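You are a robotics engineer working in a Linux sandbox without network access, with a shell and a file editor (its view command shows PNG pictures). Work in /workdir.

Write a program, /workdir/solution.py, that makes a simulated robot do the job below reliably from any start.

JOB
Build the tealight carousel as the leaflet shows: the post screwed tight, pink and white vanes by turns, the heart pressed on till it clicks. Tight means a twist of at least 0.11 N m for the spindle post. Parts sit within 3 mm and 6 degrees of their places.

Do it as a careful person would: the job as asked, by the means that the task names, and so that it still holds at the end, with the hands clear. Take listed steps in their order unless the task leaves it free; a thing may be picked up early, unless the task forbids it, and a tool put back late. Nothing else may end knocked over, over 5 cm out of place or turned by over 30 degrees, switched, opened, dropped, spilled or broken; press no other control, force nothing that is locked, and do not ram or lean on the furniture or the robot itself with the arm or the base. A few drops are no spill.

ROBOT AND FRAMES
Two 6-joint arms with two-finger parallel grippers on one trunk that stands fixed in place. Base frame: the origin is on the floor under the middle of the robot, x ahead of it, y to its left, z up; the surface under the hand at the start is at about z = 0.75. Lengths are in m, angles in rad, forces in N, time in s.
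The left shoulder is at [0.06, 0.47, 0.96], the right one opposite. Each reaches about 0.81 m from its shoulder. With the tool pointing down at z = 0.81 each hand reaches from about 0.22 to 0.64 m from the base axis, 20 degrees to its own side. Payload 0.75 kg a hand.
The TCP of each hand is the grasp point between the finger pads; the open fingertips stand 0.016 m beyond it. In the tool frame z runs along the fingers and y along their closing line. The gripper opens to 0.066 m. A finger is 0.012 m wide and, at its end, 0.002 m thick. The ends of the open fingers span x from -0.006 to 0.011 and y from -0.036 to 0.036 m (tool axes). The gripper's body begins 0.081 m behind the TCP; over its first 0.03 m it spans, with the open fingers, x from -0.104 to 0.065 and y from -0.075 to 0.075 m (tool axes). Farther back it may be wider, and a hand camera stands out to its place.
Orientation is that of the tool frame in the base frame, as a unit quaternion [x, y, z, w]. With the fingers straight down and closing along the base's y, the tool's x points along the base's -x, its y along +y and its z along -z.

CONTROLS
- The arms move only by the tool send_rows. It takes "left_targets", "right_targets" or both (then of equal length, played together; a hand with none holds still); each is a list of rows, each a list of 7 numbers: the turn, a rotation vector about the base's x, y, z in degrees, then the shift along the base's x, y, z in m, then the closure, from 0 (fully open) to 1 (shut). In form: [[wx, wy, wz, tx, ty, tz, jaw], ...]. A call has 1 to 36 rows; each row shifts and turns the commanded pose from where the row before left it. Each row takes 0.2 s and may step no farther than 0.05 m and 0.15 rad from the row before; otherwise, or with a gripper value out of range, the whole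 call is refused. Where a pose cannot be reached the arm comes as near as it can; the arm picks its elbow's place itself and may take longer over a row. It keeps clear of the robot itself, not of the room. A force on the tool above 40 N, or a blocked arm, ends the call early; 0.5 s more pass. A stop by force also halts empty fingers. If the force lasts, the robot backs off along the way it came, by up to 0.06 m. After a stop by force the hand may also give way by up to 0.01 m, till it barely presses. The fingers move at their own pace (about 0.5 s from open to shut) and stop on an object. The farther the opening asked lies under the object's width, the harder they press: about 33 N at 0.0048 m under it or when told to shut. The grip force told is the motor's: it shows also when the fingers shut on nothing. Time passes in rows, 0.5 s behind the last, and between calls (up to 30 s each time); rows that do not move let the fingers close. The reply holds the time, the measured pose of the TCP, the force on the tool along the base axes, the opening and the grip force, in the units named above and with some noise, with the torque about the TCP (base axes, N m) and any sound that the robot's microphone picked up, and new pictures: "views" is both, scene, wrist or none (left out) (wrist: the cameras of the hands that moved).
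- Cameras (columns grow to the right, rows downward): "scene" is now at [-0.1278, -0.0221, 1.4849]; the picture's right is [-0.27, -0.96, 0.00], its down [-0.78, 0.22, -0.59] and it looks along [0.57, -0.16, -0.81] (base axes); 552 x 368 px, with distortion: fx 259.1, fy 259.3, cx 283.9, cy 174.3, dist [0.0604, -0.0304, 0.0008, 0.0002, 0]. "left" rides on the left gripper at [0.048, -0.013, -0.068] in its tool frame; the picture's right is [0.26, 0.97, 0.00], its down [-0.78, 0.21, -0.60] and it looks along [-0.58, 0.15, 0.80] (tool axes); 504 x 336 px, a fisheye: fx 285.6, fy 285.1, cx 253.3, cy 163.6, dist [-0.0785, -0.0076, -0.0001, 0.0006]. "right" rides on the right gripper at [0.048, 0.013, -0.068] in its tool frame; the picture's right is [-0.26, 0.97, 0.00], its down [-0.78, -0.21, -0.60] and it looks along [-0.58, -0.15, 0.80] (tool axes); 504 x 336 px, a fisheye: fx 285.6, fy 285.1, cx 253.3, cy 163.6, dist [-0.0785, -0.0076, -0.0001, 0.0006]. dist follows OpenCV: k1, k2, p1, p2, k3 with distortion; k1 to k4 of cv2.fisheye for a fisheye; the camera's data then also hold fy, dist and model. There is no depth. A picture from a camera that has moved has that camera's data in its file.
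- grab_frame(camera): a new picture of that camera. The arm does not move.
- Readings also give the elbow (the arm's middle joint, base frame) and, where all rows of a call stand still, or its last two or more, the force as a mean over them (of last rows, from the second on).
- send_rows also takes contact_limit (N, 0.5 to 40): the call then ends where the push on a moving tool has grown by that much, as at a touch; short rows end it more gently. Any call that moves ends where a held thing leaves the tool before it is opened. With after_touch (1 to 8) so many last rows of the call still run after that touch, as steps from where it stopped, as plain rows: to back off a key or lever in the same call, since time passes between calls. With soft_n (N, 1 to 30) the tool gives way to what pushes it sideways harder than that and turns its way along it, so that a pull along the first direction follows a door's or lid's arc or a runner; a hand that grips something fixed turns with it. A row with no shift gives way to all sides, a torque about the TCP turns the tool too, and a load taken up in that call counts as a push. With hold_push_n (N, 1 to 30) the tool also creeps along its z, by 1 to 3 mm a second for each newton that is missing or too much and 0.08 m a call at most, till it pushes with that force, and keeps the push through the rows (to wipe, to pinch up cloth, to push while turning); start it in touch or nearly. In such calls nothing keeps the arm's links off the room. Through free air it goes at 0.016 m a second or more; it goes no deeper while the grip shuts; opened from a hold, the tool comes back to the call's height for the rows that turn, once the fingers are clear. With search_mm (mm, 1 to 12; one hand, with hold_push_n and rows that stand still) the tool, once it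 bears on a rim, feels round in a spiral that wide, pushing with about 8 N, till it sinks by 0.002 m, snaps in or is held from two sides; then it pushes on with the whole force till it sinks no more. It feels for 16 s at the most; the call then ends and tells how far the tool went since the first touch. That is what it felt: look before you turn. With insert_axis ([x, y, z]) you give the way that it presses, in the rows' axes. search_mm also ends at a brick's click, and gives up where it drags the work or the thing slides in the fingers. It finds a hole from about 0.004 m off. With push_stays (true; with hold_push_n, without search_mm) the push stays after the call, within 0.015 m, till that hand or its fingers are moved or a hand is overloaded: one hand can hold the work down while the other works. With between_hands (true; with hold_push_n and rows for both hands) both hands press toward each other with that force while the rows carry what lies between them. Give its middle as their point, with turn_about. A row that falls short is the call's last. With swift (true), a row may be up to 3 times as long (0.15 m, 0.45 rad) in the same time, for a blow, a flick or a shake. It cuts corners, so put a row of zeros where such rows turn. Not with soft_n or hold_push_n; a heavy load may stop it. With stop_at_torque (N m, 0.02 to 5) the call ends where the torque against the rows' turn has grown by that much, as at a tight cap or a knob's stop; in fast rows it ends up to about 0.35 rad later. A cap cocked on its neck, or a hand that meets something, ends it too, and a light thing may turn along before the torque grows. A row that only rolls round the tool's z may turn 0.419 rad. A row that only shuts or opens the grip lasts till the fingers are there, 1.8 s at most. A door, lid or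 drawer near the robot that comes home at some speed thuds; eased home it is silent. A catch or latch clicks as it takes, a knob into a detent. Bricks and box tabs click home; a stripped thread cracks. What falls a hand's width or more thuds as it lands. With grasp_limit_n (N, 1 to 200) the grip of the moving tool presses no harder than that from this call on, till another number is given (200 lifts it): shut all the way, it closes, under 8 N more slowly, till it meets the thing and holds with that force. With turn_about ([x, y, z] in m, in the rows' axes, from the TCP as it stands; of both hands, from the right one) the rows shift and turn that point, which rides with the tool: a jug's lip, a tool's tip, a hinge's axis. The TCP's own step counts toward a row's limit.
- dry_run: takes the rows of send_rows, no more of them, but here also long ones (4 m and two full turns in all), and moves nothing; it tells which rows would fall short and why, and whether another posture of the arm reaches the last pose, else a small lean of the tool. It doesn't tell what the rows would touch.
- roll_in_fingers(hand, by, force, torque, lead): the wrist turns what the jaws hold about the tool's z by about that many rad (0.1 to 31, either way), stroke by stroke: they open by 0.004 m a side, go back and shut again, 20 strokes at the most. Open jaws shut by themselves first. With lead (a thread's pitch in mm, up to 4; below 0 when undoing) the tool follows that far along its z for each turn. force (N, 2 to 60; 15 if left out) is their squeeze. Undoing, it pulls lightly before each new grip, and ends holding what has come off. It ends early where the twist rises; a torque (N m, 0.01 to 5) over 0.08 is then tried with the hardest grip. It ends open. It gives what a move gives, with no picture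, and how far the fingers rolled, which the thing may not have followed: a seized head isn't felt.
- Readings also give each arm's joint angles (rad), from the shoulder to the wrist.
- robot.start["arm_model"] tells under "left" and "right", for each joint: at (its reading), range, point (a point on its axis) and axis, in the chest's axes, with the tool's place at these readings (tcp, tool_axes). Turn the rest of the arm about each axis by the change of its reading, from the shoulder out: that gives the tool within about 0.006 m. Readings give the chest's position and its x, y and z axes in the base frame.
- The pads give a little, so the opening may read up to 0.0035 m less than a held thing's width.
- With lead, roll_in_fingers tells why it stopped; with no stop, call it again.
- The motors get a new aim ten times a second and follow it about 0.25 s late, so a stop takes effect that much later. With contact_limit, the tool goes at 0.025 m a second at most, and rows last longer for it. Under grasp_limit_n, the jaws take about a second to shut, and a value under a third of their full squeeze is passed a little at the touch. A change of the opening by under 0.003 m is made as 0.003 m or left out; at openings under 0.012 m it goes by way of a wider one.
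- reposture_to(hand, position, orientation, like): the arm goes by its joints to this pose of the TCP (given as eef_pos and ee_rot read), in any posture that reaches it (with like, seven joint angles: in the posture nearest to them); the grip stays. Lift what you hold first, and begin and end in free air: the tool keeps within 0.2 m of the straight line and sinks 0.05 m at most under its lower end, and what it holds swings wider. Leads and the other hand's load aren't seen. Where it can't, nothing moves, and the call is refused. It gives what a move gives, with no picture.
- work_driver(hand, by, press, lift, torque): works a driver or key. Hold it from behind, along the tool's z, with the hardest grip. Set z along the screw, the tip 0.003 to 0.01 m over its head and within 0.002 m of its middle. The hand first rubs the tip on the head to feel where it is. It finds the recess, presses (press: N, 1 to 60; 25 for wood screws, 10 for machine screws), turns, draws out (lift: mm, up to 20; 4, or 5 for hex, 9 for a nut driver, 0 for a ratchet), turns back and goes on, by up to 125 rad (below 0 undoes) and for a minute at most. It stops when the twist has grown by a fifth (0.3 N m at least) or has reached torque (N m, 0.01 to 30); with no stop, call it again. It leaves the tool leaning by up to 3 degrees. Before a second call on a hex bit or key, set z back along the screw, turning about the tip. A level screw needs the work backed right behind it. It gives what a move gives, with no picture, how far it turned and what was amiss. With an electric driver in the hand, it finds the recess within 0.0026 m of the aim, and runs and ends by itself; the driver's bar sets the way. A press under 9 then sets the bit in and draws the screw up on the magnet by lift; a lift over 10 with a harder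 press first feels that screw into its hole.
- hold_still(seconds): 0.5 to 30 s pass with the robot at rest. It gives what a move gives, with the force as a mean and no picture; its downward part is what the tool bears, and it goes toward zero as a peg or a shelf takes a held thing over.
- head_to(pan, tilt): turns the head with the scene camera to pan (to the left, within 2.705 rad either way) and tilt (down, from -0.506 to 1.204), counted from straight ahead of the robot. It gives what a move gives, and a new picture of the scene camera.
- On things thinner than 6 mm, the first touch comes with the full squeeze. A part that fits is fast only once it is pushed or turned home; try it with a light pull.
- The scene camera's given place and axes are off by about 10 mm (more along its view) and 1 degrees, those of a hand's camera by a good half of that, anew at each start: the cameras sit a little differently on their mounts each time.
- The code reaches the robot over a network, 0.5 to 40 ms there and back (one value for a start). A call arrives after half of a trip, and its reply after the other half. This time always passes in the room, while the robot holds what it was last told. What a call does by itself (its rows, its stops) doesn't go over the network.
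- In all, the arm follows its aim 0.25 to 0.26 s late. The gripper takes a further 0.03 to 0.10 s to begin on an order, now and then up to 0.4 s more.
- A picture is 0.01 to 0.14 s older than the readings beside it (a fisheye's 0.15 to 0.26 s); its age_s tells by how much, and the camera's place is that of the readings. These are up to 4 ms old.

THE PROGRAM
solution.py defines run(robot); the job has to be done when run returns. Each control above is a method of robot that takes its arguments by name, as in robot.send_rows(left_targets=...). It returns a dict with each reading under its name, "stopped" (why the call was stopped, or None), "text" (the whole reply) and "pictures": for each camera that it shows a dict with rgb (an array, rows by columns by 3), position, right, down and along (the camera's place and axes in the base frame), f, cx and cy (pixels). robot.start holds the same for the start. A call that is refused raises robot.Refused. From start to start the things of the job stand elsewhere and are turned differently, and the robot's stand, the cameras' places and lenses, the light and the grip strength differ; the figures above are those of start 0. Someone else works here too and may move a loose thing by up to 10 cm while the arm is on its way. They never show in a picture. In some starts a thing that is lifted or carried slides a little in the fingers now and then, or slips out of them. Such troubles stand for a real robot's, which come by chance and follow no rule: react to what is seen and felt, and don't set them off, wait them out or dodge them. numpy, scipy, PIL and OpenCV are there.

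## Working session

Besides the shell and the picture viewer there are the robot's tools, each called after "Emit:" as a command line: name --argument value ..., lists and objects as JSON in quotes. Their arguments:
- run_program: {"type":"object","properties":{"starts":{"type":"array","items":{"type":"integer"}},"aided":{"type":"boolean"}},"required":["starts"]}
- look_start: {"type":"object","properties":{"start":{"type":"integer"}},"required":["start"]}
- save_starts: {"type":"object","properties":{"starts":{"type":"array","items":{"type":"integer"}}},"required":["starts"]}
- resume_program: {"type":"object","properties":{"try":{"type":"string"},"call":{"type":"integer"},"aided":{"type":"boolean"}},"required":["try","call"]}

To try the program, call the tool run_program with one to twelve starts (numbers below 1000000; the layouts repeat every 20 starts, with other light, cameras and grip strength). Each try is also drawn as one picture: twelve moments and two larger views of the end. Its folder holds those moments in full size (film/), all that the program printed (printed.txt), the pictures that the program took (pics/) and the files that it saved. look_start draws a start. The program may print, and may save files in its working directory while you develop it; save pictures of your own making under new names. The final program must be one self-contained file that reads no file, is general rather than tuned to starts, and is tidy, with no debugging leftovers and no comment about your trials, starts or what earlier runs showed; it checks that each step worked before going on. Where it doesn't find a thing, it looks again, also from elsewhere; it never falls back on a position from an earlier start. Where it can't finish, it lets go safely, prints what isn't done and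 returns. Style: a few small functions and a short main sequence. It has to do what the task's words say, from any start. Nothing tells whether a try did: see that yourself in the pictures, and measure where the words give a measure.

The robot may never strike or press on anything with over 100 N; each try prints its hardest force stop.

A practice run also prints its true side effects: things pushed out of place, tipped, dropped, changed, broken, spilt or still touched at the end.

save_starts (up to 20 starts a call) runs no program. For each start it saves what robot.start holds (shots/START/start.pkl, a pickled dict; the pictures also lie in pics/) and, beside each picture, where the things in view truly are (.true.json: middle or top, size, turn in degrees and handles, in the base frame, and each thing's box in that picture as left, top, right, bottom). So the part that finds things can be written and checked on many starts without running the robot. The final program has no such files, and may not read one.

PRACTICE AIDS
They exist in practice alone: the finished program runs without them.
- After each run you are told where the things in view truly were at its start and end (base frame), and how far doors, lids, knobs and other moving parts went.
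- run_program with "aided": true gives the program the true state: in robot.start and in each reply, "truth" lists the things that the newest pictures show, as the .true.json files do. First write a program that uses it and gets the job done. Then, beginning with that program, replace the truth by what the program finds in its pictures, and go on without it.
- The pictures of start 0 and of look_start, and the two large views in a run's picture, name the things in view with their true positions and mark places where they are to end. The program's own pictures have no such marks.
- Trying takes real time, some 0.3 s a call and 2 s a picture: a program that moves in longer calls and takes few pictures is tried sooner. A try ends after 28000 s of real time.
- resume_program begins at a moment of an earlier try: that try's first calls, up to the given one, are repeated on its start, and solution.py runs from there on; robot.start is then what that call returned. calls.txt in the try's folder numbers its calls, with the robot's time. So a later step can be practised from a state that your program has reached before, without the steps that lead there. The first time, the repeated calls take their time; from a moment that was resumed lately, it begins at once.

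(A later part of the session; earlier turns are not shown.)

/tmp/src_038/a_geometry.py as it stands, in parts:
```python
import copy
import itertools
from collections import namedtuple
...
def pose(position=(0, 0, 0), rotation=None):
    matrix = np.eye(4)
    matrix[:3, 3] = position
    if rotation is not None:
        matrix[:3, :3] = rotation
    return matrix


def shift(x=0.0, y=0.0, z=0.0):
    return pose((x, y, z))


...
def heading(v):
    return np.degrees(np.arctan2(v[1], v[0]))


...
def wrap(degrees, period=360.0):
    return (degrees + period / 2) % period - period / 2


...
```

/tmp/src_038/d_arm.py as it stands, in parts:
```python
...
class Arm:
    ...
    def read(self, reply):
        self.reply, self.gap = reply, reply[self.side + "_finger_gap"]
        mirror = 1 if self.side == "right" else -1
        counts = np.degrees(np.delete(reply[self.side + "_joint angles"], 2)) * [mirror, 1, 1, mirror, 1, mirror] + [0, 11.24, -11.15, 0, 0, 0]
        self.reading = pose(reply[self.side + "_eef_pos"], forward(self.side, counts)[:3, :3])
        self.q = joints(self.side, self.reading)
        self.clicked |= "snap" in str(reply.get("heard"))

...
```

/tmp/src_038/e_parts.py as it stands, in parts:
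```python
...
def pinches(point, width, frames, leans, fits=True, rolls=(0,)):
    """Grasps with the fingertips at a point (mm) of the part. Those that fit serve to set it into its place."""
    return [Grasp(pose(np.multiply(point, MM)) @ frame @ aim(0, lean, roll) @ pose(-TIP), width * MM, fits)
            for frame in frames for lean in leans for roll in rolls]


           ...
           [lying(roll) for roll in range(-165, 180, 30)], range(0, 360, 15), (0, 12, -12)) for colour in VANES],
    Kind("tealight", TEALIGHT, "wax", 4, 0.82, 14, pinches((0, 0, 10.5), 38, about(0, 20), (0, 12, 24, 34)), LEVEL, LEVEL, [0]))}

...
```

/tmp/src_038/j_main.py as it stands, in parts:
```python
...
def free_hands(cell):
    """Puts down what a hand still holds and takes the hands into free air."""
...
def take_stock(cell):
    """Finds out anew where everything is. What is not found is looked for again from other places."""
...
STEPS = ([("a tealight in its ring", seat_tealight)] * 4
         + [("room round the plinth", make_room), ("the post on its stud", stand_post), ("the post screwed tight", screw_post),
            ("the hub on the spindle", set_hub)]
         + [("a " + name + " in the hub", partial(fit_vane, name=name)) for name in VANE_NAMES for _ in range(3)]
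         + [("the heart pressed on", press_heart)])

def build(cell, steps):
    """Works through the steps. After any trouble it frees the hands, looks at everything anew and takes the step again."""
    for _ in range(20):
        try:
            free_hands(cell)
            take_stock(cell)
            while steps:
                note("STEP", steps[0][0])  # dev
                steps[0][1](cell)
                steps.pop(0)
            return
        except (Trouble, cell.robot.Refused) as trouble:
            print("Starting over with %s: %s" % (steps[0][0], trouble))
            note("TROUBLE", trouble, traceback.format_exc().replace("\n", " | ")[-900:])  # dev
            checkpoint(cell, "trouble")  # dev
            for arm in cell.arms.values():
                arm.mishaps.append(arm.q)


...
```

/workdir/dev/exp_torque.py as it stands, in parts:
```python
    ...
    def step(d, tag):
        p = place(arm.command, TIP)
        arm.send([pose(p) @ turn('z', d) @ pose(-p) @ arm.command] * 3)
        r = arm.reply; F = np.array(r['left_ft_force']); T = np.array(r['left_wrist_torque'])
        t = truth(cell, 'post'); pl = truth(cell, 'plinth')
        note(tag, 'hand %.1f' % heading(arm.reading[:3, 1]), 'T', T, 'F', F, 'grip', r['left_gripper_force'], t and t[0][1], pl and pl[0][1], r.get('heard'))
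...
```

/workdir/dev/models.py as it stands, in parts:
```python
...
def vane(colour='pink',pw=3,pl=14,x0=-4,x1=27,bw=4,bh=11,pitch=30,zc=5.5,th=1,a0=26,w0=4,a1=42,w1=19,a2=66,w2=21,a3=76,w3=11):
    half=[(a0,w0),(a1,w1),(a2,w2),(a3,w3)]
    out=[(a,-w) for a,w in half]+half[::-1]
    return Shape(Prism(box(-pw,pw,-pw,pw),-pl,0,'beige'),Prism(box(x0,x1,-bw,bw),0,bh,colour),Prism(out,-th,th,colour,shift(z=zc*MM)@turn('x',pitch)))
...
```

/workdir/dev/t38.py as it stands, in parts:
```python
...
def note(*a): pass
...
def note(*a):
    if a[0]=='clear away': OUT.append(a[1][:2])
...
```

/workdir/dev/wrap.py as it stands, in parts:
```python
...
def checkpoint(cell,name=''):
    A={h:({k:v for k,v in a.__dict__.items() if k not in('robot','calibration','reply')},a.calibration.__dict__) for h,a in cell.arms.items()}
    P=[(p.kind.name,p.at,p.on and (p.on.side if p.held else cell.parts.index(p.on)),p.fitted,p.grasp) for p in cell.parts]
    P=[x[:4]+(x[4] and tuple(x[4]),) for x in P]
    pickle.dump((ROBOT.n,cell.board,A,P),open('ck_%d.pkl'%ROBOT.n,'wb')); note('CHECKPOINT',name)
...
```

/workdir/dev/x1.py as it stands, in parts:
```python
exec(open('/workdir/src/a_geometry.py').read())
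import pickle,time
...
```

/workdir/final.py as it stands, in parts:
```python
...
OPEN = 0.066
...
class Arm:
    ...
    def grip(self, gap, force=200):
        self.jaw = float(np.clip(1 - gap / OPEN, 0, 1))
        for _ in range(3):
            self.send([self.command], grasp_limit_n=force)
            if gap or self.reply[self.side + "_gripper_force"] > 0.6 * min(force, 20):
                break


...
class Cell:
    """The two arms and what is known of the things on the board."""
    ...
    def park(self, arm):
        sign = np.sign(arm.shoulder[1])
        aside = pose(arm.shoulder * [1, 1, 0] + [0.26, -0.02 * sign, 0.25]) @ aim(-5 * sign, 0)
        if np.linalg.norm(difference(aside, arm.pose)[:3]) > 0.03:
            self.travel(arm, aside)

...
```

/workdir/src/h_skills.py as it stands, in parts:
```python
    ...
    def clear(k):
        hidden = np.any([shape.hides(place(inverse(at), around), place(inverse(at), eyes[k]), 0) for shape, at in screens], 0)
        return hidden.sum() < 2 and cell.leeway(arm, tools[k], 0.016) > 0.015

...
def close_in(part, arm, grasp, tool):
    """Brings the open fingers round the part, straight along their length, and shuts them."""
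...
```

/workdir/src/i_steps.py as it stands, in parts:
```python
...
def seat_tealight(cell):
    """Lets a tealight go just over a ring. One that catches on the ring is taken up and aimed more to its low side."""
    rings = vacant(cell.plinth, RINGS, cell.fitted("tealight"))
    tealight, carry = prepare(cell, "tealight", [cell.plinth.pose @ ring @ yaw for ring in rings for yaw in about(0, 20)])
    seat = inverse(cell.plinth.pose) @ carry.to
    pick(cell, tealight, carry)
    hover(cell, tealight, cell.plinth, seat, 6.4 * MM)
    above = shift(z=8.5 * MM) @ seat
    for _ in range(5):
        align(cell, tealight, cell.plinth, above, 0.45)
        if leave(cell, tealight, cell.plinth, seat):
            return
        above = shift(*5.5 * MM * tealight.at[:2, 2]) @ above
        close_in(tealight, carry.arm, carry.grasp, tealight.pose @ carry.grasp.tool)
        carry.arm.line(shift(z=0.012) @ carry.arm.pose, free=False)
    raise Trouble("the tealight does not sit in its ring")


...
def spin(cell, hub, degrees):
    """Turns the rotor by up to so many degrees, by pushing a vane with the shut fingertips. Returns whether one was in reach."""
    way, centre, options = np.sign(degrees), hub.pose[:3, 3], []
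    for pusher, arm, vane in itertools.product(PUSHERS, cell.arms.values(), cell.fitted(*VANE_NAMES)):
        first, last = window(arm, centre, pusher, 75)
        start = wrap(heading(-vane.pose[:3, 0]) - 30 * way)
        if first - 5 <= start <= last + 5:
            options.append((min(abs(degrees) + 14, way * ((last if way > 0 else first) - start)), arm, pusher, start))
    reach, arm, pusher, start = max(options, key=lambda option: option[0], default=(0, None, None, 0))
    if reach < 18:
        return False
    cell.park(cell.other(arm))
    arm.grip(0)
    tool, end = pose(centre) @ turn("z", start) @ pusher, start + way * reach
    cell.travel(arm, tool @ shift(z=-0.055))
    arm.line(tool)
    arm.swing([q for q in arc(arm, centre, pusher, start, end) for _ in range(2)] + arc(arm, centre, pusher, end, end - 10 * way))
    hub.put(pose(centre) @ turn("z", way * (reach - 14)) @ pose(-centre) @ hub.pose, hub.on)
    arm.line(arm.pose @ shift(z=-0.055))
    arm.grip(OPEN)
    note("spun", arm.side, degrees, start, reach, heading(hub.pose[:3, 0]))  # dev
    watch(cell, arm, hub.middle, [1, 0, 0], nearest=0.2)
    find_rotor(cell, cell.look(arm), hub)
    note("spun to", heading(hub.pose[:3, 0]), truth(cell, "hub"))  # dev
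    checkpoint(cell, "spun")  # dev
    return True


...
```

```bash
cd /workdir; export OMP_NUM_THREADS=1; python - <<'E'
def sub(f,a,b):
    s=open(f).read(); assert s.count(a)==1,(f,a,s.count(a)); open(f,'w').write(s.replace(a,b))
for f in ('src/i_steps.py','dev/t60.py'):
    sub(f,'''        start = wrap(heading(-vane.pose[:3, 0]) - 30 * way)
        if first - 5 <= start <= last + 5:
''','''        gap = wrap(heading(-vane.pose[:3, 0]) - 30 * way)
        start = np.clip(gap, first - 5, last + 5)
        if abs(start - gap) < 5:
''')
E
python dev/t60.py 2>&1 | tail -40 | cut -c1-200; sed -n 1,200p dev/t38.py
```

```text
(0.49, -0.065) {'left': [(-101, -1), (-91, 8), (-111, -11)], 'right': [(-31, 118), (-21, 118), (-31, 108)]} spins 11.393333333333333 worst 3 stuck 0
(0.49, -0.015) {'left': [(-108, 11), (-98, 21), (-118, 1)], 'right': [(-18, 111), (-8, 121), (-28, 101)]} spins 11.146666666666667 worst 3 stuck 0
(0.49, 0.085) {'left': [(-116, 33), (-111, 33), (-116, 28)], 'right': [(7, 97), (17, 107), (-2, 87)]} spins 11.686666666666667 worst 3 stuck 0
stuck 276 [-84, 156] [(77, 91, [-5]), (-154, 134, [74, -46]), (-33, 47, [-46, -166]), (276, 0, [-84, 156])]
stuck 155 [-84] [(34, 48, [98, -142, -22, 38]), (117, 130, [135, -105, 15, 75, -45]), (-48, 62, [-32]), (155, 0, [-84])]
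stuck 275 [-84, 156] [(117, 130, [135, -105, 15, 75, -45]), (-48, 62, [-32]), (155, 0, [-84]), (275, 0, [-84, 156])]
(0.54, -0.065) {'left': [(-93, -3), (-78, 6), (-103, -18)], 'right': [(-24, 105), (-14, 115), (-34, 95)]} spins 11.073333333333334 worst 3 stuck 10
(0.54, -0.015) {'left': [(-95, 4), (-85, 19), (-110, -5)], 'right': [(-16, 103), (-1, 113), (-26, 88)]} spins 11.366666666666667 worst 4 stuck 0
(0.54, 0.035) {'left': [(-102, 17), (-92, 27), (-112, 7)], 'right': [(-3, 96), (11, 106), (-13, 81)]} spins 11.373333333333333 worst 4 stuck 0
(0.57, 0) {'left': [(-92, 7), (-82, 17), (-102, -2)], 'right': [(-7, 92), (2, 102), (-17, 82)]} spins 12.2 worst 4 stuck 0
"""offline: whole plan incl. make_room on the detected layouts"""
exec(open('/workdir/dev/t27.py').read().split("def do(")[0])
OUT=[]
def note(*a): pass
def pick(cell,part,carry):
    st=max(strain(carry.arm.calibration.rough_joints(np.array([part.pose@carry.roll@carry.grasp.tool,carry.to@carry.grasp.tool]))))
    OUT.append(carry.arm.side[0].upper()+'t'*int(carry.gap<carry.grasp.width+.008 and carry.gap<OPEN)+'!'*int(st>2))
def lay_down(cell,p,at):
    at=max([at@rolled(-r) for r in p.kind.rolls],key=lambda a:max(a[2,:3]@r[2,:3] for r in p.kind.rests))
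    if 'vane' in p.kind.name and abs(heading(at[2,[2,1]])+100)<3: at=grounded(p.shape,pose(at[:3,3])@turn('z',heading(at[:3,0]))@lying(-74,-6))
    OUT.append('>'+('%d'%heading(at[2,[2,1]]) if 'vane' in p.kind.name else '')); p.put(at)
_ca=free_up
def free_up(cell,p):
    OUT.append('[%s@%d,%d:'%(p.kind.name[0],*p.middle[:2]*1000)); r=_ca(cell,p); OUT.append(']'); return r
def note(*a):
    if a[0]=='clear away': OUT.append(a[1][:2])
def do(cell,name,goals,final=None):
    OUT.append(' '+name[0])
    try: p,c=prepare(cell,name,goals); pick(cell,p,c); p.put(final if final is not None else c.to)
    except Trouble: OUT.append('FAIL'); p=cell.loose(name)[0]; p.put(goals[0])
    p.fitted=True
for n in map(int,sys.argv[1:]):
    cell=fake(n); t0=time.time(); OUT.clear()
    cell.plinth=Part(KINDS['plinth'],np.eye(4)); cell.parts=[cell.plinth]+cell.parts
    for k in range(4): do(cell,'tealight',[r@y for r in vacant(cell.plinth,RINGS,cell.fitted('tealight')) for y in about(0,20)])
    OUT.append(' '); make_room(cell); do(cell,'post',[POST_SET@y for y in about(0,15)],POST_HOME)
    H=POST_HOME@HUB_HOME; do(cell,'hub',[H@y for y in about(30,60)],H)
    for k,name in zip((0,2,4,1,3,5),sorted(VANE_NAMES*3)): do(cell,name,vane_seats(cell,H[:3,3]),H@SOCKETS[k])
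    do(cell,'heart',heart_seats(cell,H[:3,3]))
    print(n,''.join(OUT),'%.0fs'%(time.time()-t0),flush=True)
```

```bash
cd /workdir; export OMP_NUM_THREADS=1; python - <<'E'
def sub(f,a,b):
    s=open(f).read(); assert s.count(a)==1,(f,a,s.count(a)); open(f,'w').write(s.replace(a,b))
sub('src/e_parts.py','pinches((0, 0, 10.5), 38,','pinches((0, 0, 6.5), 38,')
f='src/i_steps.py'
sub(f,'''    above = shift(z=8.5 * MM) @ seat
''','''    above, higher = shift(z=8.5 * MM) @ seat, carry.grasp._replace(tool=shift(z=3.5 * MM) @ carry.grasp.tool)
''')
sub(f,'''close_in(tealight, carry.arm, carry.grasp, tealight.pose @ carry.grasp.tool)''','''close_in(tealight, carry.arm, higher, tealight.pose @ higher.tool)''')
E
(python dev/t38.py 20 21 22 23 24 25 26 27 28 29 > /tmp/a.txt 2>&1 & python dev/t38.py 30 31 32 33 34 35 36 37 38 39 > /tmp/b.txt 2>&1; wait); cat /tmp/a.txt /tmp/b.txt
```

```text
Traceback (most recent call last):
  File "/workdir/dev/t38.py", line 23, in <module>
    cell=fake(n); t0=time.time(); OUT.clear()
  File "<string>", line 6, in fake
  File "<string>", line 11, in replay
FileNotFoundError: [Errno 2] No such file or directory: '/workdir/runs/014_start40/survey.pkl'
Traceback (most recent call last):
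  File "/workdir/dev/t38.py", line 23, in <module>
    cell=fake(n); t0=time.time(); OUT.clear()
  File "<string>", line 6, in fake
  File "<string>", line 11, in replay
FileNotFoundError: [Errno 2] No such file or directory: '/workdir/runs/014_start50/survey.pkl'
```

```bash
cd /workdir; export OMP_NUM_THREADS=1; (python dev/t38.py {0..9} > /tmp/a.txt 2>&1 & python dev/t38.py {10..19} > /tmp/b.txt 2>&1; wait); cat /tmp/a.txt /tmp/b.txt; cat dev/t27.py | head -20
```

```text
0  tR tR tR tR  pL hR pR>-74R>-38R pL>-38R pR>-38R wR>-38R wL!>-38L wL>-38L hR>R 16s
1  tL tR tL tR [p@0,-176:piR>-74] pL hR pR pL>-38L pR>-74L>-38L wL>-38L wR>-38L wL>-38L hR>L>L 15s
2  tL tR tL tL [p@-41,-141:piR>-74] pL hR pL>-38L pR>-38R pR>-38R wL>-74L>-38L wL>-38L wR hR 13s
3  tL tR tR tL  pL hR pR>-74R>-38R pL>-38L pR>-38R wL>-38L wL>-38L wR>-38R hR>R 13s
4  tL tL tL tL  pL hR pR>-38R pL pR>-38L wL>-38L wL>-38L wR>-38L hL 11s
5  tL tL tL tL [w@-53,145:whL>-74] pL hR pR>-38L pL pR>-38R wL>-38L wR>-38R wL>-38L hR! 9s
6  tL tL tL tR [h@134,75:][p@-19,-139:piR>-74] pL hR pL>-38L pR>-38R pR>-38R wR>-38L wL>-38L wL hLt>L 10s
7  tL tR tL tR  pL hR pL>-38L pR pRt>-38R wL>-74L>-38L wR>-38R wL hR 6s
8  tR tR tR tR [h@22,-122:heR>][w@41,-241:piR>-38][w@41,-241:whR>-74] pL hR pL>-38L pR>-38R pR>-38R wR>-38R wL>-38L wL>-38R hR>R 13s
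9  tL tL tL tL  pL hR>L pL>-38L pR pRt>-38L wL>-38L wL>-38L wR>-38L hR>L 6s
10  tL tL tL tL  pL hR pL>-38L pRt>-38R pR>-38R wLt>-38L wL>-38L wR>-38R hR>L 15s
11  tR tR tR tR  pL hR pL>-38L pR>-38R pR>-38R wL>-38L wR wL>-74L>-38L hR 12s
12  tR tL tR tR  pL hR pL>-38R pRt>-38R>-38R pR wR>-38R wL>-38L wL>-38L hR 17s
13  tR tR tR tL [w@-47,144:whRt!>-74] pL hR pR>-38R pR>-38R pL>-38L wR>-38R wL>-38L wR>-38R hR 16s
14  tL tR tR tL [w@24,153:] pL hR pR>-74R>-38R pR>-38R pL>-38L wL>-74L>-38L wL>-38L wR>-38R hR 14s
15  tL tR tL tL  pL hR pR>-38R pL pRt>-38R wL>-38L wL>-38L wR>-38L hR>L 6s
16  tL tL tL tL [h@113,35:heLt>] pL hR pL>-38L pR>-38L pRt>-38L wL>-38L wL>-38L wR>-38L hL>L 8s
17  tL tL tL tL [h@124,28:poL>][h@124,28:heL>] pL hR pL>-38L pR>-38L pRt>-38L wL>-38L wL>-38L wR! hR>L 8s
18  tR tL tR tR [h@25,-111:heR>] pL hR pL pR pRt>-38R wL>-38L wR>-38R wL hR>R 5s
19  tL tL tL tL  pL hR pL>-38L pR!>-74R>-38R pRt>-38R wL>-38L wL>-74L>-38L wR>-38R hR 10s
exec(open('/workdir/dev/replay.py').read())
import sys
def fake(n):
    fn=f'/workdir/d4/cell{n}.pkl'
    if not os.path.exists(fn):
        cell=replay(survey_path(n))[0]; pickle.dump({h:(a.calibration.state,a.calibration.root,a.calibration.mount,a.reply) for h,a in cell.arms.items()},open(fn,'wb'))
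    D=pickle.load(open(fn,'rb')); cell=Cell.__new__(Cell); cell.arms={}
    for h in SHOULDERS:
        a=Arm.__new__(Arm); a.side=h; a.clicked=False; a.mishaps=[]; a.read(D[h][3]); a.calibration=Calibration(h,np.eye(4),D[h][2]); a.calibration.state,a.calibration.root=D[h][:2]; a.shoulder=a.calibration.root[:3,3]; cell.arms[h]=a
    cell.parts=[Part(KINDS[k],a) for k,a in pickle.load(open(f'/workdir/d4/parts{n}.pkl','rb'))]
    return cell
def do(cell,p,goals):
    s=''
    for k in range(5):
        try: c=plan(cell,p,goals)
        except Trouble: p.done=True; u=p.pose[2]; p.put(goals[0]); return s+'FAIL(%d)'%np.degrees(np.arctan2(u[1],u[2]))
        s+=c.arm.side[0].upper()+('' if c.final else '>'); st=max(strain(c.arm.calibration.rough_joints(np.array([p.pose@c.grasp.tool,c.to@c.grasp.tool])))); p.put(c.to)
        if st>2: s+='!'
        if c.final: p.done=True; return s
if __name__=='__main__':
```

```bash
cd /workdir; export OMP_NUM_THREADS=1; python - <<'E'
f='src/j_main.py'
s=open(f).read(); a=s.index('def build(')
s=s[:a]+'''def attempt(cell, name, step):
    """Takes a step. After any trouble it frees the hands, looks at everything anew and tries again. Returns whether it is done."""
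    for again in range(8):
        try:
            if again or not cell.parts:
                free_hands(cell)
                take_stock(cell)
            note("STEP", name)  # dev
            step(cell)
            return True
        except (Trouble, cell.robot.Refused) as trouble:
            print("Trouble with %s: %s" % (name, trouble))
            note("TROUBLE", trouble, traceback.format_exc().replace("\\n", " | ")[-900:])  # dev
            checkpoint(cell, "trouble")  # dev
            for arm in cell.arms.values():
                arm.mishaps.append(arm.q)
    return False


def withdraw(cell):
    """Lets go of everything and takes the hands clear."""
    with contextlib.suppress(Trouble, cell.robot.Refused):
        free_hands(cell)
    for arm in cell.arms.values():
        with contextlib.suppress(Trouble, cell.robot.Refused):
            arm.grip(OPEN)
            cell.park(arm)


def run(robot):
    cell, steps = Cell(robot), list(STEPS)
    while steps and attempt(cell, *steps[0]):
        steps.pop(0)
    withdraw(cell)
    print("Not done: " + "; ".join(name for name, _ in steps) if steps else "The carousel is built.")
'''
open(f,'w').write(s)
f='src/a_geometry.py'
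s=open(f).read(); s=s.replace('import copy\n','import contextlib\nimport copy\n'); open(f,'w').write(s)
E
python dev/build.py; cp final.py solution.py; cp -r src /tmp/src_039; python -c "import solution"
```

```text
undefined []
unused []
1625 lines; longest 157
```

Emit:
run_program --starts '[74,75,76,77,78,79,80,81,82,83,84,85]'

```text
start 74: the program ran to its end; ended at 2564 s after 1224 calls; force stops 0; side effects: none; picture: runs/039_start74/film.png
truly, at the start (base frame, m): pink tealight middle [0.35, 0.12, 0.77], turned -90.0 degrees; pink tealight middle [0.29, 0.08, 0.767], turned -172.0 degrees; pink tealight middle [0.292, -0.074, 0.768], turned 50.0 degrees; pink tealight middle [0.381, -0.145, 0.77], turned 83.0 degrees; rotor hub middle [0.636, -0.33, 0.768], turned -70.0 degrees; pink vane middle [0.479, -0.131, 0.77], turned 1.0 degrees; white vane middle [0.515, 0.137, 0.77], turned 73.0 degrees; pink vane middle [0.456, 0.217, 0.78], turned 0.0 degrees; white vane middle [0.507, -0.249, 0.766], turned -24.0 degrees; pink vane middle [0.477, -0.337, 0.766], turned 93.0 degrees; white vane middle [0.554, 0.295, 0.77], turned -23.0 degrees; spindle post middle [0.58, 0.135, 0.828], turned -90.0 degrees; heart finial middle [0.624, -0.156, 0.767], turned -35.0 degrees; carousel plinth middle [0.49, -0.015, 0.775], turned -90.0 degrees; carousel kit board middle [0.47, -0.015, 0.764], turned -90.0 degrees
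truly, at the end (base frame, m): pink tealight middle [0.527, -0.054, 0.786], turned -125.0 degrees; pink tealight middle [0.453, 0.024, 0.786], turned 117.0 degrees; pink tealight middle [0.45, -0.051, 0.786], turned -70.0 degrees; pink tealight middle [0.528, 0.022, 0.786], turned 5.0 degrees; rotor hub middle [0.489, -0.015, 0.887], turned 45.0 degrees; pink vane middle [0.503, -0.071, 0.896], turned -75.0 degrees; white vane middle [0.544, -0.031, 0.897], turned -15.0 degrees; pink vane middle [0.434, 0.0, 0.895], turned 165.0 degrees; white vane middle [0.448, -0.055, 0.895], turned -135.0 degrees; pink vane middle [0.529, 0.025, 0.897], turned 45.0 degrees; white vane middle [0.474, 0.04, 0.896], turned 105.0 degrees; spindle post middle [0.489, -0.015, 0.849], turned -89.0 degrees; heart finial middle [0.653, -0.15, 0.766], turned 12.0 degrees
Trouble with the heart pressed on: the right arm was stopped in row 9 (right hand): the held thing left the tool; the commanded pose is now the measured one
Trouble with the heart pressed on: the fingers missed the heart
Trouble with the heart pressed on: the fingers missed the heart
Trouble with the heart pressed on: the fingers missed the heart
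Trouble with the heart pressed on: the fingers missed the heart
Trouble with the heart pressed on: the fingers missed the heart
Trouble with the heart pressed on: the heart is not where it should be
Trouble with the heart pressed on: there is no room to put the heart down
Not done: the heart pressed on

start 75: the program ran to its end; ended at 1922 s after 905 calls; force stops 0; side effects: none; picture: runs/039_start75/film.png
truly, at the start (base frame, m): pink tealight middle [0.4, 0.17, 0.77], turned -90.0 degrees; pink tealight middle [0.381, 0.068, 0.77], turned 126.0 degrees; pink tealight middle [0.398, -0.04, 0.77], turned 174.0 degrees; pink tealight middle [0.336, -0.086, 0.766], turned -18.0 degrees; rotor hub middle [0.63, -0.115, 0.768], turned -90.0 degrees; pink vane middle [0.506, -0.135, 0.78], turned 0.0 degrees; white vane middle [0.506, 0.205, 0.78], turned 0.0 degrees; pink vane middle [0.506, 0.267, 0.78], turned 0.0 degrees; white vane middle [0.506, -0.197, 0.78], turned 0.0 degrees; pink vane middle [0.551, -0.272, 0.77], turned 55.0 degrees; white vane middle [0.591, 0.345, 0.77], turned -119.0 degrees; spindle post middle [0.63, 0.185, 0.828], turned -90.0 degrees; heart finial middle [0.396, -0.149, 0.767], turned -60.0 degrees; carousel kit board middle [0.52, 0.035, 0.764], turned -90.0 degrees; carousel plinth middle [0.54, 0.035, 0.775], turned -90.0 degrees
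truly, at the end (base frame, m): pink tealight middle [0.578, 0.073, 0.786], turned 0.0 degrees; pink tealight middle [0.5, -0.001, 0.786], turned 159.0 degrees; pink tealight middle [0.502, 0.075, 0.786], turned -175.0 degrees; rotor hub middle [0.539, 0.036, 0.887], turned 25.0 degrees; pink vane middle [0.544, 0.093, 0.896], turned 86.0 degrees; white vane middle [0.59, 0.062, 0.898], turned 28.0 degrees; pink vane middle [0.487, 0.012, 0.895], turned -155.0 degrees; white vane middle [0.493, 0.069, 0.895], turned 145.0 degrees; pink vane middle [0.586, 0.003, 0.897], turned -35.0 degrees; white vane middle [0.534, -0.021, 0.896], turned -95.0 degrees; spindle post middle [0.54, 0.036, 0.849], turned -113.0 degrees; heart finial middle [0.54, 0.036, 0.923], turned 84.0 degrees
The carousel is built.

start 76: the program ran to its end; ended at 2077 s after 953 calls; force stops 0; side effects: none; picture: runs/039_start76/film.png
truly, at the start (base frame, m): pink tealight middle [0.323, 0.235, 0.77], turned -117.0 degrees; pink tealight middle [0.32, 0.162, 0.77], turned -49.0 degrees; pink tealight middle [0.324, 0.012, 0.77], turned 56.0 degrees; pink tealight middle [0.291, -0.066, 0.768], turned -62.0 degrees; rotor hub middle [0.62, -0.245, 0.768], turned -134.0 degrees; pink vane middle [0.456, -0.085, 0.78], turned 0.0 degrees; white vane middle [0.456, 0.255, 0.78], turned 0.0 degrees; pink vane middle [0.456, 0.317, 0.78], turned 0.0 degrees; white vane middle [0.456, -0.147, 0.78], turned 0.0 degrees; pink vane middle [0.363, -0.18, 0.77], turned 87.0 degrees; white vane middle [0.54, 0.391, 0.77], turned 108.0 degrees; spindle post middle [0.58, 0.235, 0.828], turned -90.0 degrees; heart finial middle [0.603, 0.121, 0.767], turned 30.0 degrees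; carousel plinth middle [0.49, 0.085, 0.775], turned -90.0 degrees; carousel kit board middle [0.47, 0.085, 0.764], turned -90.0 degrees
truly, at the end (base frame, m): pink tealight middle [0.453, 0.047, 0.786], turned -73.0 degrees; pink tealight middle [0.454, 0.123, 0.786], turned -34.0 degrees; pink tealight middle [0.529, 0.122, 0.786], turned 79.0 degrees; pink tealight middle [0.529, 0.047, 0.786], turned 9.0 degrees; rotor hub middle [0.491, 0.084, 0.887], turned 20.0 degrees; pink vane middle [0.5, 0.141, 0.897], turned 80.0 degrees; white vane middle [0.544, 0.104, 0.897], turned 20.0 degrees; pink vane middle [0.535, 0.048, 0.896], turned -40.0 degrees; white vane middle [0.447, 0.121, 0.896], turned 140.0 degrees; pink vane middle [0.437, 0.064, 0.895], turned -160.0 degrees; white vane middle [0.482, 0.028, 0.895], turned -100.0 degrees; spindle post middle [0.491, 0.085, 0.849], turned -142.0 degrees; heart finial middle [0.491, 0.085, 0.923], turned 86.0 degrees
The carousel is built.

start 77: the program ran to its end; ended at 1950 s after 904 calls; force stops 0; side effects: none; picture: runs/039_start77/film.png
truly, at the start (base frame, m): pink tealight middle [0.359, 0.185, 0.77], turned 73.0 degrees; pink tealight middle [0.35, 0.13, 0.77], turned -90.0 degrees; pink tealight middle [0.302, 0.029, 0.77], turned 5.0 degrees; pink tealight middle [0.293, -0.032, 0.768], turned 71.0 degrees; rotor hub middle [0.572, -0.094, 0.768], turned -87.0 degrees; pink vane middle [0.456, -0.085, 0.78], turned 0.0 degrees; white vane middle [0.456, 0.242, 0.775], turned 142.0 degrees; pink vane middle [0.5, 0.317, 0.77], turned 175.0 degrees; white vane middle [0.427, -0.141, 0.776], turned 175.0 degrees; pink vane middle [0.456, -0.209, 0.78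], turned 0.0 degrees; white vane middle [0.437, 0.456, 0.761], turned 98.0 degrees; spindle post middle [0.58, 0.235, 0.828], turned -90.0 degrees; heart finial middle [0.613, 0.113, 0.767], turned 114.0 degrees; carousel plinth middle [0.49, 0.085, 0.775], turned -90.0 degrees; carousel kit board middle [0.47, 0.085, 0.764], turned -90.0 degrees
truly, at the end (base frame, m): pink tealight middle [0.452, 0.124, 0.786], turned 81.0 degrees; pink tealight middle [0.452, 0.047, 0.786], turned -73.0 degrees; pink tealight middle [0.528, 0.123, 0.786], turned 31.0 degrees; pink tealight middle [0.528, 0.047, 0.786], turned 152.0 degrees; rotor hub middle [0.489, 0.085, 0.887], turned -39.0 degrees; pink vane middle [0.534, 0.05, 0.897], turned -39.0 degrees; white vane middle [0.481, 0.029, 0.896], turned -99.0 degrees; pink vane middle [0.436, 0.065, 0.895], turned -159.0 degrees; white vane middle [0.542, 0.106, 0.897], turned 21.0 degrees; pink vane middle [0.497, 0.142, 0.896], turned 81.0 degrees; white vane middle [0.445, 0.121, 0.895], turned 141.0 degrees; spindle post middle [0.49, 0.085, 0.849], turned -108.0 degrees; heart finial middle [0.49, 0.085, 0.923], turned 90.0 degrees; carousel kit board middle [0.47, 0.085, 0.764], turned -90.0 degrees; carousel plinth middle [0.49, 0.085, 0.775], turned -91.0 degrees
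The carousel is built.

start 78: the program ran to its end; ended at 1861 s after 872 calls; force stops 0; side effects: none; picture: runs/039_start78/film.png
truly, at the start (base frame, m): pink tealight middle [0.289, 0.137, 0.767], turned 178.0 degrees; pink tealight middle [0.347, 0.048, 0.77], turned -91.0 degrees; pink tealight middle [0.366, -0.097, 0.77], turned -129.0 degrees; pink tealight middle [0.287, -0.17, 0.767], turned -12.0 degrees; rotor hub middle [0.329, -0.267, 0.768], turned -5.0 degrees; pink vane middle [0.456, -0.185, 0.78], turned 0.0 degrees; white vane middle [0.483, 0.13, 0.77], turned -159.0 degrees; pink vane middle [0.456, 0.217, 0.78], turned 0.0 degrees; white vane middle [0.456, -0.247, 0.78], turned 0.0 degrees; pink vane middle [0.528, -0.351, 0.766], turned -95.0 degrees; white vane middle [0.433, 0.359, 0.761], turned -40.0 degrees; spindle post middle [0.58, 0.135, 0.828], turned -90.0 degrees; heart finial middle [0.516, -0.126, 0.767], turned 148.0 degrees; carousel plinth middle [0.49, -0.015, 0.775], turned -90.0 degrees; carousel kit board middle [0.47, -0.015, 0.764], turned -90.0 degrees
truly, at the end (base frame, m): pink tealight middle [0.529, -0.052, 0.786], turned 122.0 degrees; pink tealight middle [0.452, 0.025, 0.786], turned -115.0 degrees; pink tealight middle [0.454, -0.052, 0.786], turned -135.0 degrees; pink tealight middle [0.529, 0.024, 0.786], turned 44.0 degrees; rotor hub middle [0.491, -0.014, 0.887], turned -77.0 degrees; pink vane middle [0.436, 0.002, 0.895], turned 163.0 degrees; white vane middle [0.477, 0.042, 0.896], turned 103.0 degrees; pink vane middle [0.504, -0.069, 0.896], turned -76.0 degrees; white vane middle [0.449, -0.053, 0.895], turned -137.0 degrees; pink vane middle [0.532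, 0.025, 0.897], turned 43.0 degrees; white vane middle [0.545, -0.03, 0.897], turned -16.0 degrees; spindle post middle [0.491, -0.014, 0.849], turned -115.0 degrees; heart finial middle [0.491, -0.014, 0.923], turned 87.0 degrees
The carousel is built.

start 79: the program ran to its end; ended at 1985 s after 944 calls; force stops 0; side effects: none; picture: runs/039_start79/film.png
truly, at the start (base frame, m): pink tealight middle [0.287, 0.187, 0.767], turned -88.0 degrees; pink tealight middle [0.339, 0.092, 0.77], turned -67.0 degrees; pink tealight middle [0.35, -0.01, 0.77], turned -90.0 degrees; pink tealight middle [0.288, -0.027, 0.767], turned -4.0 degrees; rotor hub middle [0.58, -0.115, 0.768], turned -90.0 degrees; pink vane middle [0.444, -0.115, 0.77], turned -26.0 degrees; white vane middle [0.514, 0.189, 0.77], turned -25.0 degrees; pink vane middle [0.456, 0.267, 0.78], turned 0.0 degrees; white vane middle [0.456, -0.197, 0.78], turned 0.0 degrees; pink vane middle [0.395, -0.288, 0.765], turned -98.0 degrees; white vane middle [0.41, 0.368, 0.771], turned -167.0 degrees; spindle post middle [0.58, 0.185, 0.828], turned -90.0 degrees; heart finial middle [0.316, -0.145, 0.767], turned 18.0 degrees; carousel plinth middle [0.49, 0.035, 0.775], turned -90.0 degrees; carousel kit board middle [0.47, 0.035, 0.764], turned -90.0 degrees
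truly, at the end (base frame, m): pink tealight middle [0.528, -0.003, 0.786], turned 30.0 degrees; pink tealight middle [0.454, 0.073, 0.786], turned -48.0 degrees; pink tealight middle [0.528, 0.072, 0.786], turned -68.0 degrees; pink tealight middle [0.453, -0.004, 0.786], turned 81.0 degrees; rotor hub middle [0.491, 0.035, 0.887], turned 21.0 degrees; pink vane middle [0.437, 0.015, 0.895], turned -159.0 degrees; white vane middle [0.482, -0.022, 0.896], turned -99.0 degrees; pink vane middle [0.5, 0.091, 0.896], turned 81.0 degrees; white vane middle [0.544, 0.055, 0.896], turned 21.0 degrees; pink vane middle [0.535, -0.002, 0.896], turned -39.0 degrees; white vane middle [0.447, 0.071, 0.896], turned 141.0 degrees; spindle post middle [0.491, 0.035, 0.849], turned -115.0 degrees; heart finial middle [0.491, 0.035, 0.923], turned 88.0 degrees
The carousel is built.

start 80: the program ran to its end; ended at 2213 s after 1043 calls; force stops 0; side effects: none; picture: runs/039_start80/film.png
truly, at the start (base frame, m): pink tealight middle [0.386, 0.081, 0.77], turned -117.0 degrees; pink tealight middle [0.346, -0.031, 0.77], turned -105.0 degrees; pink tealight middle [0.318, -0.108, 0.77], turned -34.0 degrees; pink tealight middle [0.305, -0.192, 0.77], turned 0.0 degrees; rotor hub middle [0.543, -0.379, 0.768], turned -10.0 degrees; pink vane middle [0.459, -0.179, 0.77], turned -10.0 degrees; white vane middle [0.552, 0.16, 0.77], turned 55.0 degrees; pink vane middle [0.456, 0.167, 0.78], turned 0.0 degrees; white vane middle [0.515, -0.29, 0.77], turned 7.0 degrees; pink vane middle [0.449, -0.438, 0.766], turned -162.0 degrees; white vane middle [0.501, 0.248, 0.77], turned 149.0 degrees; spindle post middle [0.58, 0.085, 0.828],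 turned -90.0 degrees; heart finial middle [0.378, -0.389, 0.767], turned -99.0 degrees; carousel kit board middle [0.47, -0.065, 0.764], turned -90.0 degrees; carousel plinth middle [0.49, -0.065, 0.775], turned -90.0 degrees
truly, at the end (base frame, m): pink tealight middle [0.528, -0.025, 0.786], turned 177.0 degrees; pink tealight middle [0.451, -0.101, 0.786], turned -117.0 degrees; pink tealight middle [0.452, -0.025, 0.786], turned -7.0 degrees; pink tealight middle [0.528, -0.102, 0.786], turned 43.0 degrees; rotor hub middle [0.49, -0.063, 0.887], turned 131.0 degrees; pink vane middle [0.508, -0.009, 0.897], turned 71.0 degrees; white vane middle [0.472, -0.118, 0.895], turned -109.0 degrees; pink vane middle [0.527, -0.107, 0.896], turned -48.0 degrees; white vane middle [0.546, -0.052, 0.897], turned 11.0 degrees; pink vane middle [0.434, -0.075, 0.895], turned -169.0 degrees; white vane middle [0.452, -0.021, 0.896], turned 131.0 degrees; spindle post middle [0.49, -0.063, 0.849], turned -139.0 degrees; heart finial middle [0.49, -0.063, 0.923], turned 92.0 degrees
The carousel is built.

start 81: the program ran to its end; ended at 1970 s after 934 calls; force stops 0; side effects: none; picture: runs/039_start81/film.png
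truly, at the start (base frame, m): pink tealight middle [0.353, 0.184, 0.77], turned -138.0 degrees; pink tealight middle [0.387, 0.061, 0.77], turned -32.0 degrees; pink tealight middle [0.375, -0.016, 0.77], turned 121.0 degrees; pink tealight middle [0.335, -0.115, 0.766], turned -76.0 degrees; rotor hub middle [0.394, -0.226, 0.768], turned -92.0 degrees; pink vane middle [0.54, -0.14, 0.77], turned 167.0 degrees; white vane middle [0.508, 0.171, 0.77], turned -157.0 degrees; pink vane middle [0.539, 0.346, 0.77], turned 68.0 degrees; white vane middle [0.506, -0.197, 0.78], turned 0.0 degrees; pink vane middle [0.528, -0.288, 0.766], turned -132.0 degrees; white vane middle [0.431, 0.377, 0.77], turned -156.0 degrees; spindle post middle [0.63, 0.185, 0.828], turned -90.0 degrees; heart finial middle [0.665, -0.281, 0.767], turned 36.0 degrees; carousel kit board middle [0.52, 0.035, 0.764], turned -90.0 degrees; carousel plinth middle [0.54, 0.035, 0.775], turned -90.0 degrees
truly, at the end (base frame, m): pink tealight middle [0.579, 0.072, 0.786], turned -34.0 degrees; pink tealight middle [0.579, -0.004, 0.786], turned -75.0 degrees; pink tealight middle [0.502, 0.073, 0.786], turned 130.0 degrees; pink tealight middle [0.502, -0.004, 0.786], turned 5.0 degrees; rotor hub middle [0.541, 0.035, 0.887], turned -94.0 degrees; pink vane middle [0.489, 0.01, 0.895], turned -154.0 degrees; white vane middle [0.536, -0.022, 0.896], turned -94.0 degrees; pink vane middle [0.587, 0.002, 0.897], turned -34.0 degrees; white vane middle [0.592, 0.059, 0.897], turned 26.0 degrees; pink vane middle [0.545, 0.092, 0.896], turned 85.0 degrees; white vane middle [0.493, 0.067, 0.895], turned 146.0 degrees; spindle post middle [0.541, 0.034, 0.849], turned -142.0 degrees;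 heart finial middle [0.541, 0.034, 0.923], turned 88.0 degrees
The carousel is built.

start 82: the program ran to its end; ended at 1913 s after 921 calls; force stops 0; side effects: none; picture: runs/039_start82/film.png
truly, at the start (base frame, m): pink tealight middle [0.386, 0.167, 0.77], turned 127.0 degrees; pink tealight middle [0.321, 0.097, 0.77], turned 47.0 degrees; pink tealight middle [0.308, -0.006, 0.77], turned -117.0 degrees; pink tealight middle [0.334, -0.153, 0.77], turned 81.0 degrees; rotor hub middle [0.646, -0.256, 0.767], turned 55.0 degrees; pink vane middle [0.448, -0.106, 0.77], turned 151.0 degrees; white vane middle [0.478, 0.155, 0.77], turned 169.0 degrees; pink vane middle [0.417, 0.296, 0.769], turned -169.0 degrees; white vane middle [0.456, -0.197, 0.78], turned 0.0 degrees; pink vane middle [0.524, -0.292, 0.77], turned -119.0 degrees; white vane middle [0.554, 0.342, 0.77], turned -139.0 degrees; spindle post middle [0.58, 0.185, 0.828], turned -90.0 degrees; heart finial middle [0.328, -0.07, 0.767], turned -169.0 degrees; carousel kit board middle [0.47, 0.035, 0.764], turned -90.0 degrees; carousel plinth middle [0.49, 0.035, 0.775], turned -90.0 degrees
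truly, at the end (base frame, m): pink tealight middle [0.53, 0.074, 0.786], turned -172.0 degrees; pink tealight middle [0.453, -0.002, 0.786], turned 31.0 degrees; pink tealight middle [0.454, 0.074, 0.786], turned -82.0 degrees; pink tealight middle [0.529, -0.001, 0.786], turned 153.0 degrees; rotor hub middle [0.492, 0.036, 0.887], turned -84.0 degrees; pink vane middle [0.538, 0.07, 0.895], turned 36.0 degrees; white vane middle [0.544, 0.013, 0.895], turned -24.0 degrees; pink vane middle [0.498, -0.021, 0.896], turned -84.0 degrees; white vane middle [0.446, 0.002, 0.897], turned -144.0 degrees; pink vane middle [0.44, 0.059, 0.897], turned 156.0 degrees; white vane middle [0.486, 0.093, 0.896], turned 96.0 degrees; spindle post middle [0.491, 0.036, 0.849], turned -104.0 degrees; heart finial middle [0.491, 0.036, 0.923], turned 95.0 degrees
The carousel is built.

start 83: the program ran to its end; ended at 1947 s after 960 calls; force stops 0; side effects: none; picture: runs/039_start83/film.png
truly, at the start (base frame, m): pink tealight middle [0.357, 0.12, 0.77], turned 18.0 degrees; pink tealight middle [0.402, 0.058, 0.77], turned 22.0 degrees; pink tealight middle [0.341, -0.093, 0.768], turned 79.0 degrees; pink tealight middle [0.351, -0.152, 0.77], turned -109.0 degrees; rotor hub middle [0.605, -0.346, 0.768], turned -105.0 degrees; pink vane middle [0.573, -0.143, 0.77], turned -33.0 degrees; white vane middle [0.552, 0.143, 0.77], turned -26.0 degrees; pink vane middle [0.513, 0.235, 0.77], turned -36.0 degrees; white vane middle [0.506, -0.247, 0.78], turned 0.0 degrees; pink vane middle [0.488, -0.367, 0.77], turned -168.0 degrees; white vane middle [0.603, 0.29, 0.77], turned -94.0 degrees; spindle post middle [0.63, 0.135, 0.828],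 turned -90.0 degrees; heart finial middle [0.428, -0.183, 0.767], turned 176.0 degrees; carousel kit board middle [0.52, -0.015, 0.764], turned -90.0 degrees; carousel plinth middle [0.54, -0.015, 0.775], turned -90.0 degrees
truly, at the end (base frame, m): pink tealight middle [0.579, -0.052, 0.786], turned -11.0 degrees; pink tealight middle [0.503, -0.051, 0.786], turned 7.0 degrees; pink tealight middle [0.503, 0.024, 0.786], turned 144.0 degrees; pink tealight middle [0.58, 0.023, 0.786], turned -79.0 degrees; rotor hub middle [0.541, -0.014, 0.887], turned 96.0 degrees; pink vane middle [0.546, -0.071, 0.896], turned -85.0 degrees; white vane middle [0.535, 0.043, 0.896], turned 96.0 degrees; pink vane middle [0.489, 0.009, 0.895], turned 156.0 degrees; white vane middle [0.495, -0.048, 0.895], turned -144.0 degrees; pink vane middle [0.587, 0.019, 0.897], turned 36.0 degrees; white vane middle [0.593, -0.038, 0.897], turned -24.0 degrees; spindle post middle [0.541, -0.014, 0.849], turned -151.0 degrees; heart finial middle [0.541, -0.014, 0.923], turned 89.0 degrees
The carousel is built.

start 84: the program ran to its end; ended at 1957 s after 892 calls; force stops 0; side effects: none; picture: runs/039_start84/film.png
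truly, at the start (base frame, m): pink tealight middle [0.334, 0.235, 0.77], turned -172.0 degrees; pink tealight middle [0.333, 0.152, 0.77], turned -169.0 degrees; pink tealight middle [0.309, 0.037, 0.77], turned 23.0 degrees; pink tealight middle [0.313, -0.032, 0.77], turned -48.0 degrees; rotor hub middle [0.557, -0.218, 0.768], turned -90.0 degrees; pink vane middle [0.493, -0.062, 0.77], turned 37.0 degrees; white vane middle [0.511, 0.235, 0.77], turned -158.0 degrees; pink vane middle [0.459, 0.323, 0.775], turned 164.0 degrees; white vane middle [0.456, -0.147, 0.78], turned 0.0 degrees; pink vane middle [0.375, -0.248, 0.766], turned 55.0 degrees; white vane middle [0.573, 0.337, 0.77], turned -75.0 degrees; spindle post middle [0.58, 0.235, 0.828], turned -90.0 degrees; heart finial middle [0.353, -0.127, 0.767], turned -156.0 degrees; carousel kit board middle [0.47, 0.085, 0.764], turned -90.0 degrees; carousel plinth middle [0.49, 0.085, 0.775], turned -90.0 degrees
truly, at the end (base frame, m): pink tealight middle [0.529, 0.047, 0.786], turned -102.0 degrees; pink tealight middle [0.452, 0.047, 0.786], turned -163.0 degrees; pink tealight middle [0.453, 0.123, 0.786], turned 53.0 degrees; pink tealight middle [0.529, 0.122, 0.786], turned -1.0 degrees; rotor hub middle [0.49, 0.085, 0.887], turned 81.0 degrees; pink vane middle [0.499, 0.142, 0.896], turned 81.0 degrees; white vane middle [0.446, 0.121, 0.895], turned 141.0 degrees; pink vane middle [0.535, 0.05, 0.897], turned -39.0 degrees; white vane middle [0.543, 0.106, 0.897], turned 21.0 degrees; pink vane middle [0.437, 0.064, 0.895], turned -159.0 degrees; white vane middle [0.482, 0.029, 0.896], turned -99.0 degrees; spindle post middle [0.491, 0.085, 0.849], turned -105.0 degrees; heart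 finial middle [0.491, 0.085, 0.923], turned 91.0 degrees; carousel plinth middle [0.491, 0.085, 0.775], turned -90.0 degrees; carousel kit board middle [0.47, 0.085, 0.764], turned -90.0 degrees
Trouble with the hub on the spindle: the hub is not where it should be
The carousel is built.

start 85: the program ran to its end; ended at 2228 s after 1032 calls; force stops 0; side effects: none; picture: runs/039_start85/film.png
truly, at the start (base frame, m): pink tealight middle [0.339, 0.154, 0.77], turned 87.0 degrees; pink tealight middle [0.35, 0.08, 0.77], turned -90.0 degrees; pink tealight middle [0.317, 0.015, 0.77], turned -30.0 degrees; pink tealight middle [0.309, -0.126, 0.77], turned -156.0 degrees; rotor hub middle [0.57, -0.294, 0.768], turned -153.0 degrees; pink vane middle [0.537, -0.124, 0.77], turned -5.0 degrees; white vane middle [0.437, 0.179, 0.77], turned 8.0 degrees; pink vane middle [0.456, 0.267, 0.78], turned 0.0 degrees; white vane middle [0.456, -0.197, 0.78], turned 0.0 degrees; pink vane middle [0.375, -0.263, 0.77], turned -112.0 degrees; white vane middle [0.558, 0.322, 0.77], turned -165.0 degrees; spindle post middle [0.58, 0.185, 0.828], turned -90.0 degrees; heart finial middle [0.467, -0.107, 0.767], turned -94.0 degrees; carousel kit board middle [0.47, 0.035, 0.764], turned -90.0 degrees; carousel plinth middle [0.49, 0.035, 0.775], turned -90.0 degrees
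truly, at the end (base frame, m): pink tealight middle [0.538, 0.083, 0.786], turned 133.0 degrees; pink tealight middle [0.463, 0.088, 0.786], turned -77.0 degrees; pink tealight middle [0.458, 0.013, 0.786], turned -13.0 degrees; pink tealight middle [0.534, 0.009, 0.786], turned -145.0 degrees; rotor hub middle [0.498, 0.048, 0.887], turned -166.0 degrees; pink vane middle [0.514, 0.103, 0.896], turned 74.0 degrees; white vane middle [0.553, 0.063, 0.897], turned 15.0 degrees; pink vane middle [0.538, 0.008, 0.897], turned -46.0 degrees; white vane middle [0.483, -0.007, 0.896], turned -106.0 degrees; pink vane middle [0.442, 0.035, 0.895], turned -166.0 degrees; white vane middle [0.458, 0.09, 0.895], turned 134.0 degrees; spindle post middle [0.498, 0.048, 0.849], turned -99.0 degrees; heart finial middle [0.498, 0.048, 0.923], turned 85.0 degrees
Trouble with a tealight in its ring: the tealight is not where it should be
Trouble with the heart pressed on: the heart or the hub is not where it should be
The carousel is built.
```

```bash
cd /workdir; cp solution.py /tmp/solution_039.py; ls runs/039_start74 runs/039_start74/film | head -40; ls runs/039_start74/pics | wc -l; grep -n "left the tool" runs/039_start74/calls.txt | cut -c1-300; tail -5 runs/039_start74/calls.txt | cut -c1-250
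```

```text
runs/039_start74:
calls.txt
film
film.png
pics
printed.txt
solution.py

runs/039_start74/film:
00_0s.png
01_49s.png
02_138s.png
03_220s.png
04_346s.png
05_679s.png
06_842s.png
07_1152s.png
08_1419s.png
09_1750s.png
10_2399s.png
11_2564s.png
684
1220 2557.2 s send_rows
1221 2557.9 s send_rows
1222 2558.8 s send_rows
1223 2559.9 s send_rows
1224 2564.0 s send_rows
```

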